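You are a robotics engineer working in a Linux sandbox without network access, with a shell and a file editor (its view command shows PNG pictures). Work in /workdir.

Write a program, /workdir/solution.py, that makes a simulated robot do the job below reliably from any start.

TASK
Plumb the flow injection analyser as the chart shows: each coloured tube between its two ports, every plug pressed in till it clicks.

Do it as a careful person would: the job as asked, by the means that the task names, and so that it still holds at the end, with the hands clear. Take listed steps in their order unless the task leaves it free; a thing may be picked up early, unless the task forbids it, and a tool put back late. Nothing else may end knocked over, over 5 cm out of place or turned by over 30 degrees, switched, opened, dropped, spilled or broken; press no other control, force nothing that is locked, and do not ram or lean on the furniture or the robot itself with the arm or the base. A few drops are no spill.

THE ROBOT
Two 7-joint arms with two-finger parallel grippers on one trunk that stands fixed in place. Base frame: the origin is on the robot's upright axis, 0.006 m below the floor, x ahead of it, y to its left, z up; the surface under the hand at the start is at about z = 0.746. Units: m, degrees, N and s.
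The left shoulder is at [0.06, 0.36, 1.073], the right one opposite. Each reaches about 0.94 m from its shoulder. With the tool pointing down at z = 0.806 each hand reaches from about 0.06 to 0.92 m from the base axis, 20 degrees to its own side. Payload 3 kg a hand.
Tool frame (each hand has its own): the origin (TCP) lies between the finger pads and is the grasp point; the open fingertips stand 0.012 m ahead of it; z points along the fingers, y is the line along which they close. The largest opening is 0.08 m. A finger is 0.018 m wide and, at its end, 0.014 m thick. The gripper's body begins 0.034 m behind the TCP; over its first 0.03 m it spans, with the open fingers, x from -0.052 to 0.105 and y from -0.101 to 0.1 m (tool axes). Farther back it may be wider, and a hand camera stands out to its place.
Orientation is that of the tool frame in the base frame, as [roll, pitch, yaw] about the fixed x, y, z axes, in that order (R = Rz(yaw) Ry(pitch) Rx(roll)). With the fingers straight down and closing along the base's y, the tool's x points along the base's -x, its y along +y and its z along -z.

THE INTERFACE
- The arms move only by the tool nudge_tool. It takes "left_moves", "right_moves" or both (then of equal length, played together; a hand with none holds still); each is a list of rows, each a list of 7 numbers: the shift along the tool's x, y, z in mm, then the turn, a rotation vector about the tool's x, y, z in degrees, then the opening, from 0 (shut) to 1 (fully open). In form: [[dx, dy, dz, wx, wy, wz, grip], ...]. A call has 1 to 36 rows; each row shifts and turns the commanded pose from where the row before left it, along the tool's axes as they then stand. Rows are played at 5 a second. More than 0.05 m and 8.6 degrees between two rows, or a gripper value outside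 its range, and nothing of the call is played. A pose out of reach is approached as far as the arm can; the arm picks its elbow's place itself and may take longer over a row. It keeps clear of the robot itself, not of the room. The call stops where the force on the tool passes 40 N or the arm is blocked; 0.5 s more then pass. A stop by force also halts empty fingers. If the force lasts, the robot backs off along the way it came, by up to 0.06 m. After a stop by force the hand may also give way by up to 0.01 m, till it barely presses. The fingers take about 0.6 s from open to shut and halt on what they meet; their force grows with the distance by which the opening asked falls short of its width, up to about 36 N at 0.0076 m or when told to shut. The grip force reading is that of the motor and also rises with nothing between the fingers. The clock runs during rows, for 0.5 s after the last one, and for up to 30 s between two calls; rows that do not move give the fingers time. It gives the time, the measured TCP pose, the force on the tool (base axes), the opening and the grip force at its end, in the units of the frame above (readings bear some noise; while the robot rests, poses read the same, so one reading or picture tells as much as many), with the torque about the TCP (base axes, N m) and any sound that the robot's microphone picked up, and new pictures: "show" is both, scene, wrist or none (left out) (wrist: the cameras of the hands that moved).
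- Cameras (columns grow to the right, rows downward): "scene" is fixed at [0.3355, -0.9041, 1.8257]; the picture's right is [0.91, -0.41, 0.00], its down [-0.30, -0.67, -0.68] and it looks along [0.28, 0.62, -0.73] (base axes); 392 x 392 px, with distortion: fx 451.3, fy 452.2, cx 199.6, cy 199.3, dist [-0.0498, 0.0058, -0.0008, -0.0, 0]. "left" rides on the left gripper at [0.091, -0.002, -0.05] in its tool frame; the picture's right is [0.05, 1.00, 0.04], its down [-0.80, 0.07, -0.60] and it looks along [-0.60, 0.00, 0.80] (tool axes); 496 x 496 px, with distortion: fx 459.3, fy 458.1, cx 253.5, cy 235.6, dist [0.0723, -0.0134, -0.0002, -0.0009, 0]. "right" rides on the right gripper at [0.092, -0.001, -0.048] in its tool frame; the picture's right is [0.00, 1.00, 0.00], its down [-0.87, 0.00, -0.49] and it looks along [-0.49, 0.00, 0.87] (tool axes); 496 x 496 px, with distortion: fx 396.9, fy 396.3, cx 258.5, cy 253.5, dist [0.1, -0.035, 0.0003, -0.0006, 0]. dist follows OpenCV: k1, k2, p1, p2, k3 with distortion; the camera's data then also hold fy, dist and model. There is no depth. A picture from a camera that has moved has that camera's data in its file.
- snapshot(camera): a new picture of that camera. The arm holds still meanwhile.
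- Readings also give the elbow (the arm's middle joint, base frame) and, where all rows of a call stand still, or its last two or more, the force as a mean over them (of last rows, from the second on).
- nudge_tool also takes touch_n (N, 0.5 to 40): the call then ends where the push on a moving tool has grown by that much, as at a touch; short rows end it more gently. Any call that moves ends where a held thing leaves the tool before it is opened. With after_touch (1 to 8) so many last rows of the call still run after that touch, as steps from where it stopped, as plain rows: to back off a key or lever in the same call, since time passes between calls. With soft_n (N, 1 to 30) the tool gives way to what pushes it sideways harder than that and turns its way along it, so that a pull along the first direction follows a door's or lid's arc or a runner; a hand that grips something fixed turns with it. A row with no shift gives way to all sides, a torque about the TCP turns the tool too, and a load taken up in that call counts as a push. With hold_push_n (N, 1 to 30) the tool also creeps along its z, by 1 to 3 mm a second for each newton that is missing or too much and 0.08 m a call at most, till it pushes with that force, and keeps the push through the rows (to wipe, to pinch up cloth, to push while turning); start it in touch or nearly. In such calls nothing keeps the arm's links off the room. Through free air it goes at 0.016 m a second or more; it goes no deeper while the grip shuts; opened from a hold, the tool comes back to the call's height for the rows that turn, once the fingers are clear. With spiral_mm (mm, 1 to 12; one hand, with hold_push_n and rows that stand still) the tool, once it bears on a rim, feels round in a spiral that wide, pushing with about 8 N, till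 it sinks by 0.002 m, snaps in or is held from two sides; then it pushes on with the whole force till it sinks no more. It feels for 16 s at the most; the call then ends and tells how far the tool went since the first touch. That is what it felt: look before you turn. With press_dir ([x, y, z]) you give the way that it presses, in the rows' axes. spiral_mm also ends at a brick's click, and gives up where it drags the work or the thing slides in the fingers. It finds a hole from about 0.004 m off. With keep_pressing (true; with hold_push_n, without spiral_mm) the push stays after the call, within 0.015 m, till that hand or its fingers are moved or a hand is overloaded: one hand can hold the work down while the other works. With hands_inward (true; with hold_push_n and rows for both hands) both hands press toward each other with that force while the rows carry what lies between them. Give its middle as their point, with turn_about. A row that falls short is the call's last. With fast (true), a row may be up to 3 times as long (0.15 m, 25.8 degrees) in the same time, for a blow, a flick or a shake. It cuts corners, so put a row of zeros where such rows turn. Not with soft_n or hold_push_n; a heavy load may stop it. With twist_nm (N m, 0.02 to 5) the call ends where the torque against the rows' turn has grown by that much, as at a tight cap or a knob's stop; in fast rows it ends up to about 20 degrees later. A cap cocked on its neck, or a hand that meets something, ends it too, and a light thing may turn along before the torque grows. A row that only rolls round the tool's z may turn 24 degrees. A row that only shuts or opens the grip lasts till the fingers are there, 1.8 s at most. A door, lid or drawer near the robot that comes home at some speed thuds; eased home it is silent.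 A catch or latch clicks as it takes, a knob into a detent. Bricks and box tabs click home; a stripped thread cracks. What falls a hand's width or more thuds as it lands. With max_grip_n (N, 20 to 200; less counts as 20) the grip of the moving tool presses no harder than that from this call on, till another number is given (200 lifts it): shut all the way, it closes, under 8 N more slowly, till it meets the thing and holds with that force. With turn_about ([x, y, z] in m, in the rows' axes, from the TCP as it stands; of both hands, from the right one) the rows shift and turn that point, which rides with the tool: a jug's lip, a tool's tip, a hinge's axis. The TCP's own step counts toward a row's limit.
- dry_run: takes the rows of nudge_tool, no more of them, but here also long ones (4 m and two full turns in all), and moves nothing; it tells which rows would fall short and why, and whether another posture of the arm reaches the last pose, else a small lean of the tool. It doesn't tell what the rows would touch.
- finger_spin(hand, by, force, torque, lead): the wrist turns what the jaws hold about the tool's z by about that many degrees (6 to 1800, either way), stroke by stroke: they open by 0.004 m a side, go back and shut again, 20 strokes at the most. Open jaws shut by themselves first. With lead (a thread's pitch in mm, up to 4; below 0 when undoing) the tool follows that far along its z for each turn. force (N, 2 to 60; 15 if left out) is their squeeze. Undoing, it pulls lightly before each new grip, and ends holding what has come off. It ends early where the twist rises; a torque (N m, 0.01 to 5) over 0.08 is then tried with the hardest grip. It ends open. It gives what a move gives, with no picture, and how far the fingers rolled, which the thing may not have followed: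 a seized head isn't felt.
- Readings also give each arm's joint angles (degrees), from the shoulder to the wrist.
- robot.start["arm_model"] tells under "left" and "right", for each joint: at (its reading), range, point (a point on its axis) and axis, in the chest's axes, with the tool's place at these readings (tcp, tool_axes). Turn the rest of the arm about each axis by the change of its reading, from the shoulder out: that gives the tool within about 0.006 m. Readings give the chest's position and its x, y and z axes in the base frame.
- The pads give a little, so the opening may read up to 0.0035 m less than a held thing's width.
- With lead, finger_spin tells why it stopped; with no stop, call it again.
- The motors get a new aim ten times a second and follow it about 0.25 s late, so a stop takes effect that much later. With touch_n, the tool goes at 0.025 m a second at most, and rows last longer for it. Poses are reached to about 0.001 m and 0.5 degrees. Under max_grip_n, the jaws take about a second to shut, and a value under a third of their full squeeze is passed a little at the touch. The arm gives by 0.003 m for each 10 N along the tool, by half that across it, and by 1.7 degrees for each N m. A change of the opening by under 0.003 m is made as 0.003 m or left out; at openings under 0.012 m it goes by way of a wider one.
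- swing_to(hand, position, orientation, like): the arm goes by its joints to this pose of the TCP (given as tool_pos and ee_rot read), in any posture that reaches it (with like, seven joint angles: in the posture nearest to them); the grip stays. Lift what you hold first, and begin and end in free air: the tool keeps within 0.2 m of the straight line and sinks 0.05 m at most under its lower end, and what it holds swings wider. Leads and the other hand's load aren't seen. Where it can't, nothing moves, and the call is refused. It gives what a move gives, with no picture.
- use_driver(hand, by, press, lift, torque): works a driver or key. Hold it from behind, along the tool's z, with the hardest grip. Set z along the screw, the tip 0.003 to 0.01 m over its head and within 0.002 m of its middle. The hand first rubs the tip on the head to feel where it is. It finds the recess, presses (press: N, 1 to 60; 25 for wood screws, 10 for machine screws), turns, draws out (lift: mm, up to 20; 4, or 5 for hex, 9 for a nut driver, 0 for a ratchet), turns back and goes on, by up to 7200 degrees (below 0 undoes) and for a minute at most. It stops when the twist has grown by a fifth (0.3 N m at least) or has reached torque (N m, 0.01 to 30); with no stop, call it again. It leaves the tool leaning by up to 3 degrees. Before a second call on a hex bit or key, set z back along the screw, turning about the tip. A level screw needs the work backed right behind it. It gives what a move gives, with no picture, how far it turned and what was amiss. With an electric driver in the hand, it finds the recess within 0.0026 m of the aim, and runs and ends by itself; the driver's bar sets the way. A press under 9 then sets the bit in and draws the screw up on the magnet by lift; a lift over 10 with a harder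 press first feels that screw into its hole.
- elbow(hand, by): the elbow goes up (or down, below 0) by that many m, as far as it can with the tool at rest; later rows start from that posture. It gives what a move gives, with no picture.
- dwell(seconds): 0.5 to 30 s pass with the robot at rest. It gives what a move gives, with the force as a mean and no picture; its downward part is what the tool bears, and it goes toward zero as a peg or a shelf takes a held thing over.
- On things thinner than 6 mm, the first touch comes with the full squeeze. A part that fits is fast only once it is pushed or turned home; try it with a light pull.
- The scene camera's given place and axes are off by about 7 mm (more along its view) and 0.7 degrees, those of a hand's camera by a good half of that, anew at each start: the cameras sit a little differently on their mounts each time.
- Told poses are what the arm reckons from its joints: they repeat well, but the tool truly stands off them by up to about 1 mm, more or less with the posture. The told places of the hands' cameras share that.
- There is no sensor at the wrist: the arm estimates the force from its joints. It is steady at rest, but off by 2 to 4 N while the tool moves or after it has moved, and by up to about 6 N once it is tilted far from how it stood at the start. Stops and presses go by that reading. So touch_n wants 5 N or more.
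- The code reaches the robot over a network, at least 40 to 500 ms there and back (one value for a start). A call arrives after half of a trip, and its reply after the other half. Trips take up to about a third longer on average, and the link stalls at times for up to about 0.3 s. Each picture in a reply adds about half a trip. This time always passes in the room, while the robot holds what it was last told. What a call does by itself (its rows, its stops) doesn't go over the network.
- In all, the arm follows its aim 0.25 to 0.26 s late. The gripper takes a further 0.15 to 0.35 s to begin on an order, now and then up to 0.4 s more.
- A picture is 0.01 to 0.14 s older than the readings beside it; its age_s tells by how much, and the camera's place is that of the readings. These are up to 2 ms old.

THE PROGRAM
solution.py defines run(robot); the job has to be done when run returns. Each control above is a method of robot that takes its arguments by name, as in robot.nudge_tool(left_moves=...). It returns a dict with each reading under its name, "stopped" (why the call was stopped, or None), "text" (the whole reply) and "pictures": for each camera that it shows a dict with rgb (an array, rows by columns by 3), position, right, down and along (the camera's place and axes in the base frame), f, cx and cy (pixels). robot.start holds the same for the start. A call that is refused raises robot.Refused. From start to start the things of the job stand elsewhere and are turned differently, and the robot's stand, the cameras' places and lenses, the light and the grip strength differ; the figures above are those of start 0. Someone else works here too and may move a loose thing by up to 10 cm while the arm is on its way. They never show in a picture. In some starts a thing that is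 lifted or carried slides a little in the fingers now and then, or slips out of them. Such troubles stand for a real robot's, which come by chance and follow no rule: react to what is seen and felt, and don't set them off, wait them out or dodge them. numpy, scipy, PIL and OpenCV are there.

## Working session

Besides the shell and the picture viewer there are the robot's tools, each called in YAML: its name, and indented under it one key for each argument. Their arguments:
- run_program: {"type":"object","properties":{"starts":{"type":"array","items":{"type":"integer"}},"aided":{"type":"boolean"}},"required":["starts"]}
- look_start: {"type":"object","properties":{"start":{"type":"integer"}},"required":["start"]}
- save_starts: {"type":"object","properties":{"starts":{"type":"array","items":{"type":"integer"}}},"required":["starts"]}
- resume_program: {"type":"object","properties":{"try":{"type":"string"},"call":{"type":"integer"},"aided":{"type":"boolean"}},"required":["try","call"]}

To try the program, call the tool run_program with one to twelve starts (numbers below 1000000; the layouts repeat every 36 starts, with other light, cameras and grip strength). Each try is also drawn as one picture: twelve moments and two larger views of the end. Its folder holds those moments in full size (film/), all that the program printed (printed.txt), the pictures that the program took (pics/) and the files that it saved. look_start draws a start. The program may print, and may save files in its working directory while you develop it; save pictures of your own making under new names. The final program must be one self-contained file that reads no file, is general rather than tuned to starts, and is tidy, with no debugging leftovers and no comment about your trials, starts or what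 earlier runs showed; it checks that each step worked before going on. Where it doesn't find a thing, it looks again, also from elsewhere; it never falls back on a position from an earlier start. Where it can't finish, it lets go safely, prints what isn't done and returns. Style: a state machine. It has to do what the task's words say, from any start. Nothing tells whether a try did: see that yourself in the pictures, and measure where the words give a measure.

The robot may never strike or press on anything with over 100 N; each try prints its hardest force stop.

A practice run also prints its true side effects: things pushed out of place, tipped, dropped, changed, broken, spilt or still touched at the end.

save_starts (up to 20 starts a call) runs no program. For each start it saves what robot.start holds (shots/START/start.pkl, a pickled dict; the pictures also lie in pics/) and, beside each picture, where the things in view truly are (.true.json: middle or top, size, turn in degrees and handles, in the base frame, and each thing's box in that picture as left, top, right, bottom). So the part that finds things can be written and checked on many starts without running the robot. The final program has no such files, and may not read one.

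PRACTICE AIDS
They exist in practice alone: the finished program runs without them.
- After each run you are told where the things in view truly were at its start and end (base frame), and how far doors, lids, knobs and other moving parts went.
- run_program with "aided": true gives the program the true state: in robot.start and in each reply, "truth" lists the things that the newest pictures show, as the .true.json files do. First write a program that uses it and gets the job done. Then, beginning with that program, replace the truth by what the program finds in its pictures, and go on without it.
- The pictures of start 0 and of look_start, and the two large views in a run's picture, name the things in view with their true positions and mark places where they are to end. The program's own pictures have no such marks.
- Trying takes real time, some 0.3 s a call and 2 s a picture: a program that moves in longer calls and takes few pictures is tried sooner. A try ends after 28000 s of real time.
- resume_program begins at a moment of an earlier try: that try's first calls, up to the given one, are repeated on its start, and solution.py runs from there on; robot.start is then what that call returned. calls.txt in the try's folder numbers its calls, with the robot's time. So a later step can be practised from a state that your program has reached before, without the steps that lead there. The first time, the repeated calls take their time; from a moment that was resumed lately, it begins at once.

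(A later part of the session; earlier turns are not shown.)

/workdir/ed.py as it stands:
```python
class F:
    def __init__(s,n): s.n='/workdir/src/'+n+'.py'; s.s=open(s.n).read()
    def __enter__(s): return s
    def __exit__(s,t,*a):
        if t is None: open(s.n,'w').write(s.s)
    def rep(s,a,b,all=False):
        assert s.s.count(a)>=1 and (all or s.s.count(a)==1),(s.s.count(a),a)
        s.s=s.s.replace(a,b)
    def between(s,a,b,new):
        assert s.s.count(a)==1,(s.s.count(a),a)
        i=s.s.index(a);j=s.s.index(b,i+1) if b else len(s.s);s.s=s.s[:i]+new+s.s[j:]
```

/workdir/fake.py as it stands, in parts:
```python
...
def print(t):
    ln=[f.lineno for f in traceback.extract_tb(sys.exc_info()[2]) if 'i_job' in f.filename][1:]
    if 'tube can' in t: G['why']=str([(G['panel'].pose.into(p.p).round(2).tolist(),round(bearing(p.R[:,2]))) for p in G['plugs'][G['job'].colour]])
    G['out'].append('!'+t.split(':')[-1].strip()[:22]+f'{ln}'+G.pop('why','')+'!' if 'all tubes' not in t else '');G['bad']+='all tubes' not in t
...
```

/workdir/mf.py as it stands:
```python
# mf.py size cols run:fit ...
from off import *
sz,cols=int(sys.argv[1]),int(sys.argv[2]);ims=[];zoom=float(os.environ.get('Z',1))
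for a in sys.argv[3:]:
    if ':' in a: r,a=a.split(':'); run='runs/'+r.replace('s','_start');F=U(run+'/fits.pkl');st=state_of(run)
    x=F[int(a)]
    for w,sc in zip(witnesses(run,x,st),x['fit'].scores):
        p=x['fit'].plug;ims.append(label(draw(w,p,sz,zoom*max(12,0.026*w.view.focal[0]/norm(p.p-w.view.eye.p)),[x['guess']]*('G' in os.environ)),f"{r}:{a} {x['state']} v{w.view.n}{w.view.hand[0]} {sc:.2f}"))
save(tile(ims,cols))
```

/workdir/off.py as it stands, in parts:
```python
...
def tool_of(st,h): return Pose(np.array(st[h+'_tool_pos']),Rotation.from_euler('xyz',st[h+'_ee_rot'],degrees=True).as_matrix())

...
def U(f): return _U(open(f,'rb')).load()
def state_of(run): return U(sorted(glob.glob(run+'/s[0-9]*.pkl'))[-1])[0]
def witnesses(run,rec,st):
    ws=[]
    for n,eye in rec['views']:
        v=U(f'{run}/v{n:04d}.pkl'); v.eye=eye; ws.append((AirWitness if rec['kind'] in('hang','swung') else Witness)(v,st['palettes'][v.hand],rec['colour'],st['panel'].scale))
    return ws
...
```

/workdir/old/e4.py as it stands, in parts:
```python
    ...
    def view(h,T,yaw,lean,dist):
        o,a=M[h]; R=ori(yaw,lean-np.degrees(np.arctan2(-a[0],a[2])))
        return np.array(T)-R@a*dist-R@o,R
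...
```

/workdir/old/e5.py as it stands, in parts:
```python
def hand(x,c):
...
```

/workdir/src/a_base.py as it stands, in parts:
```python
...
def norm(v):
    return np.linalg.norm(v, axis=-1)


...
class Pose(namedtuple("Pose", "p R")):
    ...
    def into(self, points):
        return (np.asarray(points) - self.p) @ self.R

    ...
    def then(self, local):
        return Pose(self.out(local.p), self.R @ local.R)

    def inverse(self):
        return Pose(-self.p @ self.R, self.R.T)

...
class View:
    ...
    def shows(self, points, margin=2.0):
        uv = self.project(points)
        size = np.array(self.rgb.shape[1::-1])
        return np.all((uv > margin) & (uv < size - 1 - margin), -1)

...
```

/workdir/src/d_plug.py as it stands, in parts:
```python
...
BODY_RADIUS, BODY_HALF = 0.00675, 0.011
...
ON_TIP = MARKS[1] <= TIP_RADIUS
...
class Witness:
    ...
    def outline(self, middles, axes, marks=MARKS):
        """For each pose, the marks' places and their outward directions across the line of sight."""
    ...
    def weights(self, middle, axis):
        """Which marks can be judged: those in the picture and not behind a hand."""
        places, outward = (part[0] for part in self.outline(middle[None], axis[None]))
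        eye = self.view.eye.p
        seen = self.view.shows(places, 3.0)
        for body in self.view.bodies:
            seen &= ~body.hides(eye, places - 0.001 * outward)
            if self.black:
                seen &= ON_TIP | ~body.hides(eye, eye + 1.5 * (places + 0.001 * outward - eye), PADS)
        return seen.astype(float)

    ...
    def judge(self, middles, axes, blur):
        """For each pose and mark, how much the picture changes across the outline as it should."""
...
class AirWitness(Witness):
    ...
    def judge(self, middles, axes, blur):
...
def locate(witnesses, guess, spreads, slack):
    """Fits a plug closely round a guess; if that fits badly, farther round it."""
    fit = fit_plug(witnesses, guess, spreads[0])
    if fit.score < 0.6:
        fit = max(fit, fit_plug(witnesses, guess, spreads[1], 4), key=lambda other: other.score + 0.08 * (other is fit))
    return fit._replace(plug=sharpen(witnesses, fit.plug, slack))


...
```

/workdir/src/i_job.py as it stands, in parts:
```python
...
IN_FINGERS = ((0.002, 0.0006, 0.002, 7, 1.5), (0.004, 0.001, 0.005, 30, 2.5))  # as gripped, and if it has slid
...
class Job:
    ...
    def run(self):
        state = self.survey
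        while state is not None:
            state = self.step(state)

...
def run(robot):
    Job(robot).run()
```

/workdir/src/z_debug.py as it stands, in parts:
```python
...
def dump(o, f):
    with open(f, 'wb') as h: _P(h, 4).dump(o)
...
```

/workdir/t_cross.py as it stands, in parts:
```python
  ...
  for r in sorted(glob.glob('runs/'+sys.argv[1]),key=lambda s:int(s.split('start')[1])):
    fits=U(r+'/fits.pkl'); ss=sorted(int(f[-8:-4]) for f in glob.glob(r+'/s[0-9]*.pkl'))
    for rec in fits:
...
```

View /workdir/v/a.png

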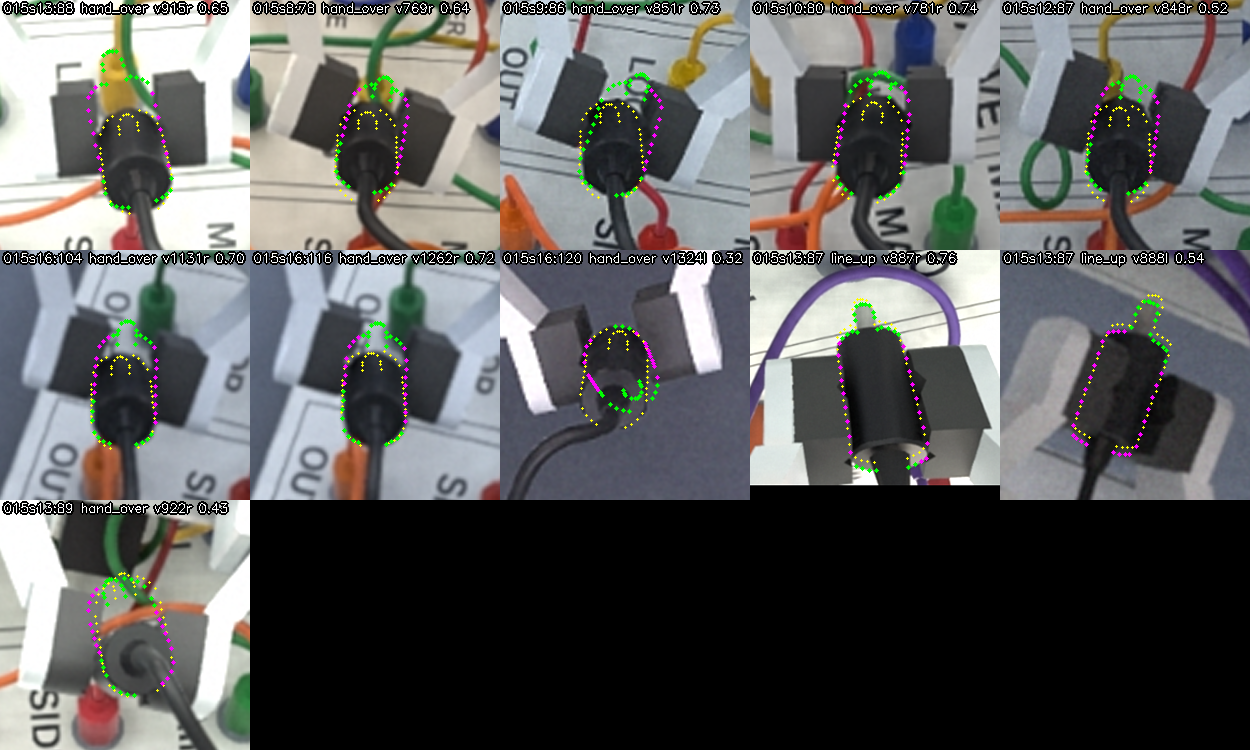

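```bash
cd /workdir && cat off.py && cat src/c_colour.py | sed -n 1,50p && cat src/f_body.py && cat > t_b1.py <<'E'
exec(open('off.py').read())
np.set_printoptions(precision=1,linewidth=250)
for a in sys.argv[1:]:
    if ':' in a: r,a=a.split(':'); run='runs/'+r.replace('s','_start');F=U(run+'/fits.pkl');st=state_of(run)
    x=F[int(a)];ws=witnesses(run,x,st)
    for w in ws:
        for nm,p in(('guess',x['guess']),('fit',x['fit'].plug)):
            wt=w.weights(p.p,p.R[:,2]);s=w.judge(p.p[None],p.R[None,:,2],0.0008)[0]
            t=' '.join(('%2d'%round(9*v) if k else ' .')+(' |' if i in(15,23,31) else '') for i,(v,k) in enumerate(zip(s,wt)))
            print(r,a,nm.ljust(5),'%.2f'%(s@wt/max(wt.sum(),15)),t)
E
python t_b1.py 015s13:88 89 015s8:78 015s9:86 015s10:80 015s16:104 120
```

```text
import glob,pickle,time,re,os,sys
MODS=sorted(f for f in glob.glob('/workdir/src/[a-y]_*.py'))
for _f in MODS: exec(compile(open(_f).read(),_f,'exec'))
from PIL import Image
np.set_printoptions(precision=4,suppress=True,linewidth=200)
S7=[0,1,2,3,5,6,7,9,15,16,20,22]
def L(f): return pickle.load(open(f,'rb'))
def load7(s):
    pv,fx,tz=L(f'v/cal{s}.pkl')
    fs=sorted(glob.glob(f'runs/007_start{s}/*.pkl'))
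    V=[View(L(f),h,fx[h]) for f in fs for h in [f.split('_')[-1][:-4]] if h in fx]
    return V,Panel(pv),tz
def save(im,f='v/a.png'): Image.fromarray(np.clip(im,0,255).astype(np.uint8)).save(f)
def rect(v,pose,xr,yr,res,grid=0.02):
    g=pose.out(level_grid(xr,yr,0,res)); im=np.ascontiguousarray(v.sample(g)*v.shows(g)[...,None]).astype(np.uint8)
    if grid:
        ov=im.copy()
        for t in np.arange(np.ceil(yr[0]/grid)*grid,yr[1],grid):
            u=int(round((t-yr[0])/res)); cv2.line(ov,(u,0),(u,9999),(0,255,255),1); cv2.putText(im,f'{t*1000:.0f}',(u,10),0,0.35,(255,0,0))
        for t in np.arange(np.ceil(xr[0]/grid)*grid,xr[1],grid):
            u=int(round((t-xr[0])/res)); cv2.line(ov,(0,u),(9999,u),(0,255,255),1); cv2.putText(im,f'{t*1000:.0f}',(0,u),0,0.35,(255,0,0))
        im=cv2.addWeighted(im,.8,ov,.2,0)
    return im
def tile(ims,cols):
    ims=[np.dstack([i]*3) if i.ndim==2 else i for i in ims]
    ims=ims+[ims[0]*0]*(-len(ims)%cols)
    return np.vstack([np.hstack(ims[i:i+cols]) for i in range(0,len(ims),cols)])
def tool_of(st,h): return Pose(np.array(st[h+'_tool_pos']),Rotation.from_euler('xyz',st[h+'_ee_rot'],degrees=True).as_matrix())

def draw(w,plug,size=360,half=None,others=(),dots=True):
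    v=w.view; c=v.project(plug.p+plug.R[:,2]*.004); half=half or max(12,0.026*v.focal[0]/norm(plug.p-v.eye.p))
    k=size/2/half; M=np.array([[k,0,size/2-k*c[0]],[0,k,size/2-k*c[1]]])
    im=cv2.warpAffine(v.rgb,M,(size,size),flags=cv2.INTER_CUBIC)
    if not dots: return im
    for q,col in [(o,(255,255,0)) for o in others]+[(plug,None)]:
        P=w.outline(q.p[None],q.R[None,:,2])[0][0]; wt=w.weights(q.p,q.R[:,2])
        for u,x in zip(v.project(P)*k+M[:,2],wt): cv2.circle(im,tuple(np.clip(u,-999,999).round().astype(int).tolist()),1 if col else 2,col or ((0,255,0) if x else (255,0,255)),-1)
    return im
def label(im,t):
    for i,l in enumerate(t.split('\n')):
        cv2.putText(im,l,(3,12+13*i),0,0.42,(0,0,0),3);cv2.putText(im,l,(3,12+13*i),0,0.42,(255,255,255),1)
    return im
class _U(pickle.Unpickler):
    def persistent_load(self,n): return None if n=='_robot' else globals()[n]
def U(f): return _U(open(f,'rb')).load()
def state_of(run): return U(sorted(glob.glob(run+'/s[0-9]*.pkl'))[-1])[0]
def witnesses(run,rec,st):
    ws=[]
    for n,eye in rec['views']:
        v=U(f'{run}/v{n:04d}.pkl'); v.eye=eye; ws.append((AirWitness if rec['kind'] in('hang','swung') else Witness)(v,st['palettes'][v.hand],rec['colour'],st['panel'].scale))
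    return ws
def moves(run):
    f=open(run+'/moves.pkl','rb');out=[]
    while True:
        try: out.append(_U(f).load())
        except EOFError: return out
if os.environ.get('ONE'):
    def relocate(ws,g):
        r=fit_plug(ws[:1],g,SWUNG,4);return r._replace(plug=sharpen(ws[:1],r.plug,0))
# ---------------------------------------------------------------- colours and the chart

# Hue, how far the hue may stray, and saturation, under white light.
TINTS = {
    "red": (1, 12, 0.7),
    "orange": (21, 12, 0.78),
    "yellow": (45, 13, 0.8),
    "green": (139, 40, 0.6),
    "blue": (228, 20, 0.68),
    "purple": (263, 22, 0.58),
}
COLOURS = (*TINTS, "black")


def chroma(rgb):
    """Colour without brightness, as a complex number: mixes of two colours lie on a line."""
    return rgb @ np.exp(2j * np.pi * np.arange(3) / 3) / (rgb.sum(-1) + 0.03)


class Palette:
    """How one camera shows the tubes' colours; learnt from the panel and the table."""

    def __init__(self, views, panel):
        top = panel.pose.out(level_grid((-0.07, 0.07), (-0.15, 0.15), 0.0, 0.003))
        table = level_grid((0.3, 0.85), (-0.55, 0.55), panel.table, 0.01)
        white, ground = (np.concatenate([view.sample(grid)[view.shows(grid)] for view in views])
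                         for grid in (top, table))
        self.white = np.percentile(white, 60, axis=0)
        self.ground = chroma(np.median(ground[ground.mean(1) < 0.75 * self.white.mean()], 0) / self.white)

    def likeness(self, rgb, colour, level):
        """0 to 1 for each pixel; black is judged against the brightness `level`."""
        rgb = np.asarray(rgb, np.float32)
        away = chroma(rgb / self.white) - self.ground
        if colour == "black":
            dark = np.clip((0.95 - rgb.mean(-1) / level) / 0.35, 0, 1)
            return (dark * np.clip((0.16 - np.abs(away)) / 0.05, 0, 1)).astype(np.float32)
        hue, stray, saturation = TINTS[colour]
        pure = cv2.cvtColor(np.float32([[[hue, saturation, 0.7]]]), cv2.COLOR_HSV2RGB)[0, 0]
        share = away / (chroma(pure) - self.ground)
        same_hue = 1 / (1 + (np.degrees(np.angle(share)) / stray) ** 6)
        return (np.clip((np.abs(share) - 0.15) / 0.5, 0, 1) * same_hue).astype(np.float32)


CHART_PITCH = np.array([0.066, 0.08])
CHART_HALF = np.array([0.16, 0.217, 0.004])
CHART_SLOPE, CHART_MIDDLE = 60.0, 0.137


def chart_pose(middle, yaw):
# ---------------------------------------------------------------- solids

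FAR_APART = 0.03


def box_edges(low, high, step=0.009):
    """Points along the twelve edges of a box."""
    points = []
    for axis in range(3):
        count = int((high[axis] - low[axis]) / step) + 2
        lines = [np.linspace(low[i], high[i], count if i == axis else 2) for i in range(3)]
        points += itertools.product(*lines)
    return np.array(points)


class Body:
    """A solid made of boxes (low and high corners in its own frame) and of balls (place, radius)."""

    def __init__(self, pose, boxes=(), balls=(), edges=()):
        self.pose = pose
        self.boxes = np.array(boxes, float).reshape(-1, 2, 3)
        self.balls = np.array(balls, float).reshape(-1, 4)
        edges = pose.out(np.reshape(edges, (-1, 3)))
        self.hull = np.vstack([np.column_stack([edges, np.zeros(len(edges))]), self.balls])
        places, radii = self.hull[:, :3], self.hull[:, 3:]
        self.low, self.high = (places - radii).min(0, initial=9.0), (places + radii).max(0, initial=-9.0)

    @classmethod
    def block(cls, pose, low, high):
        return cls(pose, [(low, high)], edges=box_edges(low, high, 0.015))

    def clearance(self, balls):
        """How far the nearest of these balls stays from this body, up to FAR_APART."""
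        reach = balls[:, 3:] + FAR_APART
        balls = balls[np.all((balls[:, :3] + reach > self.low) & (balls[:, :3] - reach < self.high), axis=1)]
        gaps = cdist(balls[:, :3], self.balls[:, :3]) - self.balls[:, 3]
        local = self.pose.into(balls[:, :3])[:, None]
        beyond = np.maximum(self.boxes[:, 0] - local, local - self.boxes[:, 1])
        gaps = np.hstack([gaps, norm(np.maximum(beyond, 0)) + np.minimum(beyond.max(-1), 0)])
        return float((gaps - balls[:, 3:]).min(initial=FAR_APART))

    def gap(self, other):
        if max(*(self.low - other.high), *(other.low - self.high)) > FAR_APART:
            return FAR_APART
        return min(self.clearance(other.hull), other.clearance(self.hull))

    def hides(self, eye, points, which=slice(None)):
        """Whether one of the boxes lies between the eye and each point."""
        eye = self.pose.into(eye)
        rays = (self.pose.into(points) - eye)[:, None, None]
        hits = (self.boxes[which] - eye) / np.where(np.abs(rays) < 1e-9, 1e-9, rays)
        enters, leaves = hits.min(2).max(-1), hits.max(2).min(-1)
        return np.any((enters < leaves) & (enters > 0.1) & (enters < 1.0), axis=1)


PADS = slice(0, 2)
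FULL_OPENING, FINGERTIP = 0.08, 0.012


@functools.lru_cache(None)
def hand_shape(opening_mm, camera_mm, fingers):
    """The hand's boxes in the tool frame, and points along their edges."""
    pad = opening_mm / 2 + 0.6
    boxes = np.array([
        [(-9, pad, -9), (9, pad + 14, 12)], [(-9, -pad - 14, -9), (9, -pad, 12)],
        [(-10, pad + 4, -19), (10, pad + 21, -9)], [(-10, -pad - 21, -19), (10, -pad - 4, -9)],
        [(-10, pad + 4, -34), (10, pad + 26, -19)], [(-10, -pad - 26, -34), (10, -pad - 4, -19)],
        [(-24, -105, -100), (24, 105, -34)],  # palm
        [(-55, -19, -90), (-24, 19, -47)],  # cable box
        np.add(camera_mm, [(-21, -21, -44), (22, 21, 3)]),  # camera
        [(20, -9, -103), (80, 9, -64)],  # its bracket
        [(-32, -100, -162), (32, 100, -113)],  # grip on the wrist
    ])[0 if fingers else 6:] / 1000
    return boxes, np.vstack([box_edges(*box) for box in boxes])


def arm_body(chain, joints, tool, opening, fingers=True):
    """The hand at this pose, with its wrist and arm as strings of balls."""
    _, at, axes = chain.forward(joints)
    aside = -axes[5]
    strings = [
        (tool.backed(0.125).p, tool.backed(0.24).p, 0.05, 5),
        (at[6], at[5], 0.064, 3),
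        (at[5], at[5] + 0.075 * aside, 0.064, 3),
        (at[5] + 0.085 * aside, at[5] + 0.5 * (at[3] - at[5]) + 0.03 * aside, 0.055, 5),
        (at[5] + 0.5 * (at[3] - at[5]), at[3], 0.085, 4),
        (at[3], at[0], 0.12, 4),
    ]
    balls = [(*place, radius) for a, b, radius, count in strings for place in np.linspace(a, b, count)]
    boxes, edges = hand_shape(round(1000 * opening), tuple(1000 * chain.camera.p), fingers)
    return Body(tool, boxes, balls, edges)


015s13 88 guess 0.47  9  9  9  .  .  .  .  .  .  .  .  .  .  .  .  . |  9  9  9  9  9  9  8  9 |  .  .  9  9  9  9  9  . | -3 -2 -3 -3 -3 -3 -2 -2 -3 -3 -2
015s13 88 fit   0.66  9  9  9  .  .  .  .  .  .  .  .  .  .  .  .  . |  9  9  9  9  8  9  9  9 |  .  .  .  3  3  3  4  3 |  8  1  7  0  2  2  8  9  8  5 -1
015s13 89 guess 0.07  1  .  1  .  .  .  .  .  .  .  .  .  .  .  .  2 |  9  8  8  9  .  .  .  . |  .  .  .  .  1  0  1  4 | -2 -3 -3 -3 -3 -3 -3 -3 -3 -3 -3
015s13 89 fit   0.44  3  .  1  .  2  .  .  .  .  .  .  .  .  2  .  4 |  9  9  9  9  .  .  .  . |  .  .  .  .  1  3  6  8 |  0  4  2  5  1  3 -1  3  4  4  3
015s8 78 guess 0.23  9  .  9  .  9  .  9  .  9  .  .  .  .  .  .  . |  1  2  0  1  2  3  3  3 |  .  .  .  7  7  8  5  . | -3 -3 -3 -3 -3 -3 -3 -3 -3 -3 -3
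015s8 78 fit   0.60  9  .  9  .  7  .  .  .  .  .  .  .  .  .  .  . |  9  9  9  9  9  7  4  4 |  .  .  2  1  2  1  .  . | -2  8 -1  8 -1  6  0  7  8  8  8
015s9 86 guess 0.32  5  .  8  .  8  .  7  .  6  .  .  .  .  .  .  . |  7  3  2  2  7  9  6  5 |  .  .  .  9  9  9  9  . | -3 -3 -3 -3 -3 -3 -3 -3 -3 -3 -3
015s9 86 fit   0.71  9  8  9  .  7  .  5  .  2  .  5  .  5  .  6  . |  5  9  9  9  1  9  9  9 |  1  0  0  3  .  .  .  . |  5  9  7  9  5  9  8  9  9  8  8
015s10 80 guess 0.35  5  9  .  9  .  .  .  .  .  .  .  .  .  .  .  . |  2  3  2  3  7  8  9  9 |  .  9  9  8  8  9  8  . | -3 -3 -3 -3 -3 -3 -3 -3 -3 -3 -3
015s10 80 fit   0.59  .  9  .  .  .  .  .  .  .  .  .  .  .  .  .  . |  5  6  4  8  9  9  9  9 |  2  3  3  4  3  .  .  . |  9  8  9  4  1  3  3  4  4  3  3
015s16 104 guess 0.40  9  .  9  .  9  .  9  .  9  .  .  .  .  .  .  . |  7  3  3  3  8  9  9  9 |  .  .  .  9  9  9  9  . | -3 -3 -3 -3 -3 -3 -3 -3 -3 -3 -3
015s16 104 fit   0.65  9  .  9  .  9  .  .  .  .  .  .  .  .  .  .  . |  8  7  3  3  9  9  9  9 |  .  .  .  1  5  8  6  . |  7  9  4  8  8  7  3  1 -2 -1  5
015s16 120 guess 0.17  .  3  .  3  .  7  .  8  .  .  .  .  .  .  .  . |  2  3  2  2  2  2  2  2 |  .  8  9  9  9  .  .  . | -3 -3 -3 -3 -3 -3 -3 -3 -3 -3 -3
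015s16 120 fit   0.22  .  .  .  .  .  .  .  .  .  .  .  .  .  7  .  6 |  .  9  9  8  .  .  .  . |  .  1  0  1  3  7  2  4 |  1 -3  1 -3  0 -3  0 -2 -2 -1  1
```

```bash
cd /workdir && cat t_grip.py t_reg.py; cp -r src old/src_017; python - <<'E'
from ed import F
with F('d_plug') as f:
    f.rep('''        """Which marks can be judged: those in the picture and not behind a hand."""
        places, outward = (part[0] for part in self.outline(middle[None], axis[None]))
        eye = self.view.eye.p
        seen = self.view.shows(places, 3.0)
''','''        """Which marks can be judged: those in the picture and neither behind a hand nor behind the plug."""
        places, outward = (part[0] for part in self.outline(middle[None], axis[None]))
        eye, face = self.view.eye.p, middle + BODY_HALF * self.scale * axis
        seen = self.view.shows(places, 3.0)
        if (face - eye) @ axis > 0:
            on_face = eye + (places - eye) * ((face - eye) @ axis / ((places - eye) @ axis))[:, None]
            seen &= ~ON_TIP | (norm(on_face - face) > BODY_RADIUS * self.scale + 0.001)
''')
E
```

```text
exec(open('off.py').read())
import collections
o=collections.defaultdict(list)
for run in sorted(glob.glob('runs/'+sys.argv[1])):
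    F=U(run+'/fits.pkl');S=[(int(l.split()[5]),l.split()[2],l) for l in open(run+'/log.txt') if l.startswith('==')]
    for i,x in enumerate(F):
        if x['kind']!='locate' or x['state'] not in('hand_over','line_up') or (x['state']=='hand_over' and len(x['views'])>1): continue
        n=x['views'][0][0];k=max(j for j,s in enumerate(S) if s[0]<n);prev=S[k-1][1]
        if prev=='change_hands': prev+='_'+re.findall(r"\('(\w+)', \[",S[k-1][2])[0]
        v=U(f'{run}/v{n:04d}.pkl');g=x['fit'].plug.inverse().then(tool_of(v.state,OTHER[v.hand] if x['state']=='hand_over' else v.hand))
        if x['state']=='hand_over': o[prev].append((1000*g.p[2],1000*g.p[0],slant_of(g)))
        else: o['L_'+prev].append((1000*g.p[2],1000*g.p[0],np.degrees(g.R[2,0])))
for k,v in o.items():
    v=np.array(v);print(k,len(v),*[f"{n} {np.percentile(v[:,j],[0,10,50,90,100]).round().astype(int).tolist()}" for j,n in enumerate(('along','depth','slant'))])
# refit locate/lying records and compare with the recorded fits
exec(open('off.py').read())
import collections
o=collections.defaultdict(list)
for run in sorted(r for a in sys.argv[1:] for r in glob.glob('runs/'+a.replace('s','_start'))):
    F=U(run+'/fits.pkl');S=sorted(int(f[-8:-4]) for f in glob.glob(run+'/s[0-9]*.pkl'))
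    for i,x in enumerate(F):
        if x['kind'] not in('locate','lying'): continue
        st=U(f"{run}/s{max(s for s in S if s<x['views'][0][0]):04d}.pkl")[0];ws=witnesses(run,x,st)
        if x['kind']=='locate': r=locate(ws,x['guess'],x['spread'],x['slack'])
        else: r=min(find_lying(ws[0],st['panel'],[],[]),key=lambda f:norm(f.plug.p-x['fit'].plug.p),default=None)
        n=run[5:].replace('_start','s')+f':{i}'
        if r is None: print(n,'none');continue
        d=1000*norm(r.plug.backed(-.019).p-x['fit'].plug.backed(-.019).p);a=angle_between(r.plug.R[:,2],x['fit'].plug.R[:,2]);k=x['state']+x['kind'][:2]+str(len(ws))
        o[k].append((d,a,r.score-x['fit'].score))
        if d>(.5 if x['state']=='line_up' else 4) or a>8:
            tr=[t for t in ws[0].view.truth or [] if t['name'].startswith(x['colour']+' l')]
            print(n,k,round(d,1),round(a),[(round(1000*min(norm(t['centre']-f.plug.backed(-.0015).p) for t in tr),1),round(f.score,2)) for f in(x['fit'],r) if tr])
for k,v in o.items(): print(k,len(v),np.percentile(v,[50,90,100],axis=0).T.round(2).tolist())
```

```bash
cd /workdir && cat > t_ho.py <<'E'
# hand_over fits against the grip that the next line_up measured
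exec(open('off.py').read())
import collections
from multiprocessing import Pool
def one(run):
    out=[]
    F=U(run+'/fits.pkl');S=sorted(int(f[-8:-4]) for f in glob.glob(run+'/s[0-9]*.pkl'))
    for i,x in enumerate(F):
        if x['state']!='hand_over' or len(x['views'])!=1: continue
        if os.environ.get('C') and (x['colour']=='black')!=(os.environ['C']=='black'): continue
        n=x['views'][0][0];st=U(f"{run}/s{max(s for s in S if s<n):04d}.pkl")[0]
        r1=locate(witnesses(run,x,st),x['guess'],IN_FINGERS,x['slack']);name=run[5:].replace('_start','s')+f':{i}'
        e=lambda g,p:np.r_[1000*g.into(p.p),np.degrees(p.R[:,2]@g.R[:,:2])]
        row=dict(name=name,c=x['colour'],second=len(st['seated']),o1=e(x['guess'],x['fit'].plug),n1=e(x['guess'],r1.plug),s=[x['fit'].score,r1.score])
        y=F[i+1] if i+1<len(F) else None
        if y and y['state']=='hand_over' and len(y['views'])==2:
            r2=locate(witnesses(run,y,st),r1.plug,IN_FINGERS,y['slack'])
            row.update(o2=e(x['guess'],y['fit'].plug),n2=e(x['guess'],r2.plug));row['s']+=[y['fit'].score,r2.score]
            z=next((z for z in F[i+2:i+6] if z['kind']=='locate'),None)
            if z and z['state']=='line_up':
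                v=U(f"{run}/v{z['views'][0][0]:04d}.pkl");g=z['fit'].plug.inverse().then(tool_of(v.state,v.hand))
                after=U(f"{run}/s{min(s for s in S if s>y['views'][0][0]):04d}.pkl")[0]
                row['ref']=e(x['guess'],tool_of(after['rig'].reply,v.hand).then(g.inverse()))
        out.append(row)
    return out
rows=sum(Pool(2).map(one,sorted(r for a in sys.argv[1:] for r in glob.glob('runs/'+a.replace('s','_start')))),[])
pickle.dump(rows,open('v/ho.pkl','wb'))
f=lambda a:'['+' '.join('%3.0f'%v for v in a)+']'
for r in rows:
    if r['c']=='black' or abs(r['n1'][3])>10 or 'ref' in r and abs(r['ref']-r['n2'])[3]>7: print(r['name'].ljust(10),r['c'][:3],r['second'],*[k+f(r[k][[0,2,3,4]]) for k in('o1','n1','o2','n2','ref') if k in r],np.round(r['s'],2))
for blk in(0,1):
    R=[r for r in rows if 'ref' in r and (r['c']=='black')==blk]
    for k in('o1','n1','o2','n2')*bool(R): print(blk,k,len(R),'median',np.median([r[k]-r['ref'] for r in R],0).round(1),'90%',np.percentile([abs(r[k]-r['ref']) for r in R],90,axis=0).round(1))
    if R: print(blk,'guess',np.median([-r['ref'] for r in R],0).round(1),'90%',np.percentile([abs(r['ref']) for r in R],90,axis=0).round(1))
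E
time OMP_NUM_THREADS=1 OPENBLAS_NUM_THREADS=1 python t_ho.py '015*'
```

```text
015s10:75  bla 0 o1[ -1   4   3  -2] n1[  1  -0  -0   0] o2[  1  -1  -6  -1] n2[  1  -0  -2   0] ref[  1   1   0  -1] [0.81 0.99 0.77 0.97]
015s10:80  bla 1 o1[  2   2  13   2] n1[  0   1  -1   0] [0.7  0.85]
015s10:81  bla 1 o1[  0  -1  -7   5] n1[ -1  -1 -13  -4] o2[  1  -1  -6   4] n2[ -1  -1 -14  -2] ref[  1   0 -12   4] [0.55 0.92 0.61 0.93]
015s11:84  bla 0 o1[ -1   3   1  -2] n1[  0  -0  -2   1] o2[ -0   1  -0  -2] n2[  0   1  -2   0] ref[  1  -0  -1  -1] [0.63 0.99 0.73 0.98]
015s11:92  bla 1 o1[ -7  15   5  -2] n1[  1   0  -2  -1] o2[ -0   2  -2  -2] n2[ -0   2  -1  -0] ref[ -1   3  -1  -1] [0.7  0.95 0.73 0.95]
015s12:81  bla 0 o1[ -1   3   2  -1] n1[ -0  -0  -2   1] o2[ -0   1  -1   0] n2[ -0   1  -1   1] ref[  1   2   6  -2] [0.56 0.99 0.63 0.93]
015s12:87  bla 1 o1[  3   1  14   1] n1[  1   0  -2   1] [0.5  0.98]
015s12:88  bla 1 o1[  1   1  11   1] n1[ -2  -1 -14  -0] o2[  0  -1  -4  -1] n2[ -1  -1 -15  -0] ref[ -1   2 -13   2] [0.5  0.94 0.59 0.97]
015s13:79  bla 0 o1[ -1   4   3  -2] n1[  0   1   0   0] o2[  0   0   0   1] n2[  1  -0  -0   1] ref[  0  -0   0   1] [0.58 0.99 0.59 0.92]
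015s13:88  bla 1 o1[  4  -1  36  -6] n1[  0   0  -1  -1] [0.59 1.  ]
015s13:89  bla 1 o1[ -0   0  -5  -4] n1[ -0  -7 -32   7] o2[ -3  -1 -25   1] n2[ -5  -2 -34   8] [0.41 0.89 0.47 0.88]
015s13:91  bla 1 o1[  1   0   5   0] n1[ -2  -1 -12   6] o2[  1  -1   4  -2] n2[ -1  -1 -13   8] ref[ -2  -0 -13   8] [0.63 0.86 0.65 0.97]
015s14:73  bla 0 o1[ -3   2  -4   2] n1[ -2  -0  -4   1] o2[ -2  -1  -5   2] n2[ -2  -0  -5   2] ref[ -2  -1  -5   2] [0.68 0.97 0.77 0.96]
015s14:78  bla 1 o1[  0  -0   3   0] n1[ -1  -1  -6  -0] o2[ -1  -1  -8  -0] n2[ -1  -0  -6   1] ref[ -1  -1  -4   1] [0.72 0.97 0.62 0.98]
015s16:77  pur 1 o1[  1  -3  29  -0] n1[  1  -3  29   0] [0.67 0.76]
015s16:84  bla 0 o1[ -2   3   1  -2] n1[ -0  -0  -1   1] o2[ -1   1  -6   2] n2[ -0   1  -1   2] ref[  1   0  41 -18] [0.77 0.97 0.74 0.96]
015s16:89  bla 0 o1[ -1   4   2  -1] n1[  1  -0  -2   1] o2[  0   1  -0  -1] n2[  0   0  -2   1] ref[  0   1  -0   0] [0.6  0.96 0.62 0.95]
015s16:94  bla 0 o1[ -1   4   2   1] n1[  0   0  -1   2] o2[  0   1  -1   3] n2[  1   0  -3   2] ref[  1   1  -0   2] [0.69 0.9  0.71 0.87]
015s16:99  bla 0 o1[ -0   2   1   3] n1[  1  -1  -3   1] o2[ -0   2   1   3] n2[ -0   1  -2   0] ref[  1   2   1   2] [0.62 0.93 0.65 0.93]
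015s16:104 bla 1 o1[  3   0  20  -4] n1[  1  -1  -4   1] [0.65 0.99]
015s16:105 bla 1 o1[  2  -1   7  -1] n1[ -1  -3 -21  -1] o2[  3  -2   9  -2] n2[ -2  -1 -21   3] ref[ -1 -13  39 -10] [0.59 0.86 0.51 0.92]
015s16:111 bla 0 o1[ -1   2   4   2] n1[ -0   1   4   4] o2[  0  -1   4   3] n2[  1  -1   4   3] ref[  3  -1   5   3] [0.57 0.88 0.58 0.87]
015s16:116 bla 1 o1[  1   1  18  -3] n1[  0  -1  -3   1] [0.69 0.99]
015s16:120 bla 1 o1[ -1   5 -37  -4] n1[  1   4 -13  -4] [0.3  0.57]
015s16:121 bla 1 o1[ -3  11 -35  -6] n1[  2   3 -13  -3] [0.42 0.65]
015s16:125 bla 1 o1[ -1   3   2   2] n1[ -0   1   1   0] o2[ -0   1   1   3] n2[  0   0  -1  -0] ref[  2  -1  -1   2] [0.39 0.87 0.49 0.86]
015s4:73   bla 0 o1[ -3   4   3  -0] n1[ -1   0   1  -0] o2[ -1  -1   0   1] n2[ -1  -1  -0   0] ref[ -1  -1  -0   1] [0.79 0.98 0.74 0.91]
015s4:78   bla 1 o1[ -4   8   4  -0] n1[  0  -0  -1  -1] o2[  1  -3  -4   1] n2[ -0  -1  -2  -0] ref[ -1  -1  -1   1] [0.63 0.99 0.64 0.98]
015s5:74   bla 0 o1[ -0   0   2   0] n1[ -0  -0   1  -0] o2[ -0   1   1   0] n2[ -0   1   1   0] ref[ -0   1   1   1] [0.87 0.99 0.91 0.98]
015s5:79   bla 1 o1[ -0   3  -2   1] n1[  1  -0  -2   1] o2[  0   1  -2   1] n2[  0   1  -2   1] ref[  0   3  -2   1] [0.7  0.94 0.78 0.93]
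015s6:7    blu 0 o1[ -1  -0   2   1] n1[  0   2 -13  -4] o2[ -0  -2  -2   1] n2[ -0  -2  -2   0] ref[  1  -2  -2  -0] [0.57 0.74 0.69 0.81]
015s6:78   bla 0 o1[ -1   1   3  -0] n1[ -1  -0   1  -1] o2[ -1  -0  -0   0] n2[ -1  -1  -1  -0] ref[ -0  -0   1   0] [0.84 0.99 0.9  0.97]
015s6:83   bla 1 o1[ -1   3   2  -2] n1[  0   0  -2   1] o2[  0   1  -2   0] n2[  1   1  -2   0] ref[  0   1   6  -2] [0.6  0.98 0.72 0.99]
015s7:70   bla 0 o1[ -2   5   3  -1] n1[ -0   0  -2   1] o2[ -1   0  -4   3] n2[ -1   1  -1   0] ref[ -1   0   1   0] [0.57 0.98 0.7  0.99]
015s7:75   bla 1 o1[  3   2   4  -1] n1[  2   0  -9  -1] o2[  4   0   2  -5] n2[  1   1 -10  -1] ref[  1   1  -8  -0] [0.74 0.96 0.7  0.98]
015s8:73   bla 0 o1[ -1   6   3  -1] n1[  1   1  -2   1] o2[  0   3   2  -1] n2[  1   2  -1   1] ref[  2   4  -0   1] [0.73 0.99 0.71 0.99]
015s8:78   bla 1 o1[  3   2  18   1] n1[  1   2  -1   0] [0.59 0.84]
015s8:79   bla 1 o1[ -0   0  -3  -7] n1[ -2  -1 -19  -2] o2[ -0  -1  -6  -7] n2[ -2  -1 -18  -2] ref[ -3   2 -18  -1] [0.54 0.94 0.63 0.98]
015s9:78   bla 0 o1[ -1   3   2   0] n1[  1  -2  -1   1] o2[ -0  -0  -0   1] n2[ -0  -1  -1   1] ref[  0  -1  -0   1] [0.58 0.98 0.59 0.94]
015s9:86   bla 1 o1[  4  -1  20   7] n1[  0   1  -2   1] [0.69 0.97]
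015s9:87   bla 1 o1[ -0   5   8   2] n1[ -3  -2 -22  -6] o2[  0   2  -2   1] n2[ -4   0 -22  -6] ref[ -6   4 -17   5] [0.58 0.91 0.55 0.96]
0 o1 144 median [ 1.2  0.  -2.6 -0.8  0.3] 90% [2.5 1.3 5.  3.4 1.7]
0 n1 144 median [ 1.6  0.  -3.7 -1.9  0.2] 90% [3.  1.4 6.  4.2 1.9]
0 o2 144 median [ 0.3  0.  -0.3 -1.1  0.2] 90% [1.5 1.  1.4 2.4 1.7]
0 n2 144 median [ 0.2 -0.  -0.3 -1.2  0.2] 90% [1.5 1.1 1.3 2.3 1.8]
0 guess [ 0.1 -0.1 -0.1  0.3  0.2] 90% [1.8 1.4 2.4 2.2 1.9]
1 o1 29 median [-1.1  0.5  2.3  2.7 -0.8] 90% [ 3.3  1.3  5.8 24.4  5.9]
1 n1 29 median [-0.1  0.2 -1.  -1.1 -0.6] 90% [1.6 1.5 3.1 7.8 7.8]
1 o2 29 median [ 0.   0.2 -0.4 -0.2 -0. ] 90% [ 3.2  1.5  2.7 15.8  6. ]
1 n2 29 median [-0.1  0.2 -0.4 -1.3  0. ] 90% [1.6 1.4 2.8 7.8 6.9]
1 guess [-0.2  0.3 -0.3  0.4 -0.6] 90% [ 1.9  1.8  3.  17.4  5.3]
real	0m30.601s
user	0m56.088s
sys	0m1.247s
```

```bash
cd /workdir && G=1 python mf.py 250 6 015s16:88 107 128 015s11:89 90 015s6:85 015s12:85 86 015s10:79 && python t_b1.py 015s16:88 107 128 015s11:89 015s6:85 015s12:85
```

```text
015s16 88 guess 0.75  .  .  .  .  .  .  .  .  .  .  .  .  .  .  9  9 |  .  .  .  .  .  .  .  . |  9  9  9  9  8  8  9  9 |  9  8  .  .  .  .  6 -1 -2  3  5
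015s16 88 fit   0.64  1  .  .  .  .  .  .  .  .  .  .  .  .  3  9  2 |  .  .  .  .  .  .  .  . |  9  9  9  9  9  9  8  4 |  0  9  6  8  9  6  1  1  0  4  9
015s16 88 guess 0.12  .  .  .  .  .  .  .  .  .  2  .  1  .  0  3  2 |  .  .  .  .  .  .  .  . |  9  9  9  8  7  4  0  0 | -3 -3 -3 -3 -3  0 -3 -3 -3 -3 -3
015s16 88 fit   0.15  .  9  .  5  .  7  .  .  .  .  .  .  .  .  .  . |  .  .  .  .  .  .  .  . |  .  .  .  .  .  .  .  . |  .  .  .  .  .  .  .  .  .  .  .
015s16 107 guess -0.06  .  .  .  .  .  .  .  .  .  .  .  .  .  .  1  0 |  .  .  .  .  .  .  .  . |  1  0  0  0  0  0  0  0 | -3 -1  .  .  .  . -2 -2 -2 -3 -2
015s16 107 fit   0.73  .  .  .  .  .  .  .  .  .  .  .  .  .  .  4  . |  .  .  .  .  .  .  .  . |  9  9  8  7  9  6  .  . |  1  9  1  9  0  7  6  8  9  9  8
015s16 107 guess 0.11  .  .  .  .  .  .  .  .  0  .  0  .  0  .  1  . |  .  .  .  .  .  .  .  . |  1  0  2  5  6  9  9  9 | -2 -2 -1 -3  .  . -2 -3 -3 -2 -2
015s16 107 fit   -0.20  .  .  .  .  .  .  .  .  .  .  .  .  .  .  .  . |  .  .  .  .  .  .  .  . |  .  .  .  .  .  .  .  . | -3 -3 -3 -3 -3  . -3 -3 -3 -3 -3
015s16 128 guess 0.84  .  .  .  .  .  .  .  .  .  .  .  6  .  9  .  9 |  .  .  5  9  9  6  7  2 |  9  9  9  9  9  9  9  9 |  8  4  .  .  .  .  8  8  7  7  6
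015s16 128 fit   0.71  .  .  .  .  .  .  .  .  .  .  .  6  .  9  9  8 |  .  2  5  8  9  2  2  3 |  9  9  9  9  9  9  9  8 |  4  0  8  4  .  .  5  7  6  6  5
015s16 128 guess -0.16  .  .  .  .  .  .  .  .  .  .  .  .  .  .  .  . |  .  .  .  .  .  .  .  . |  .  .  .  .  .  .  .  . | -3 -1 -3 -2  .  . -3 -3 -3 -3 -2
015s16 128 fit   -0.03  .  .  .  .  .  .  .  .  .  .  .  .  .  .  .  . |  .  .  .  .  .  .  .  . |  .  .  3  5  .  .  .  . |  3  0  0 -1 -3 -3 -2 -2 -2 -1 -1
015s11 89 guess 0.87  .  .  .  .  .  .  .  .  .  .  .  .  .  .  9  . |  .  8  8  9  9  6  4  . |  9  9  9  9  9  9  9  9 |  6  7  6  6  .  .  7  7  7  8  7
015s11 89 fit   0.80  .  .  .  .  .  .  .  .  .  .  .  .  .  .  .  . |  .  8  5  8  9  4  1  . |  9  9  9  9  9  9  9  9 |  5  7  6  7  .  .  7  7  7  7  7
015s11 89 guess 0.20  .  .  .  .  .  .  .  .  .  .  .  7  .  9  .  6 |  .  .  .  .  .  .  .  . |  1  0  0  0  1  2  2  2 |  6 -1 -2 -2 -2 -3  6  1  0  1  3
015s11 89 fit   0.23  .  .  .  .  .  .  .  .  .  .  .  .  .  3  .  2 |  .  .  .  .  .  .  .  . |  .  .  .  3  5  6  9  9 | -2 -2 -3 -2 -2 -2  6  6  1  0  2
015s6 85 guess 0.60  .  .  .  .  .  .  .  .  .  .  .  .  .  .  .  . |  .  .  .  .  .  .  .  . |  8  6  6  9  9  9  7  2 |  3  2  .  .  .  .  6  4  2  3  4
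015s6 85 fit   0.76  .  .  .  .  .  .  .  .  .  .  .  4  .  7  7  4 |  .  .  .  .  .  .  .  . |  9  9  9  9  9  9  9  8 |  6  3  6  4  .  .  1  8  8  8  6
015s6 85 guess 0.30  .  .  .  .  .  .  .  .  .  .  4  .  4  .  3  . |  .  .  .  .  .  .  .  . |  9  9  9  9  7  4  1  0 |  4 -2  4 -2  .  .  1 -1 -2 -3 -3
015s6 85 fit   0.47  .  .  .  .  .  .  .  .  .  .  9  .  9  .  8  . |  .  .  .  .  .  .  .  . |  9  9  9  9  9  9  9  9 |  0  1  1  1  0  0 -2 -1 -1 -2 -2
015s12 85 guess 0.36  .  .  .  .  .  .  .  .  .  .  .  .  .  .  9  9 |  .  .  .  .  .  .  .  . |  9  9  7  2  1  2  3  9 |  6  6 -2 -3  .  .  5 -2 -2 -3 -2
015s12 85 fit   0.85  .  .  .  .  .  .  .  .  .  .  .  .  9  9  9  9 |  .  9  .  .  .  .  .  . |  9  9  9  9  9  9  9  9 |  5  4  6  4  .  .  6  7  7  7  4
015s12 85 guess 0.41  .  .  .  .  .  .  .  .  .  6  .  3  8  2  8  2 |  .  .  .  .  .  .  .  . |  9  9  9  9  8  6  3  1 |  0 -2 -2 -3 -3 -1  7  7  4  1 -1
015s12 85 fit   0.74  .  .  .  .  .  .  .  .  .  7  .  9  .  9  9  9 |  .  .  .  .  .  .  .  . |  9  9  9  9  9  9  9  9 | -1  2  0  2  .  .  7  7  6  6  5
```

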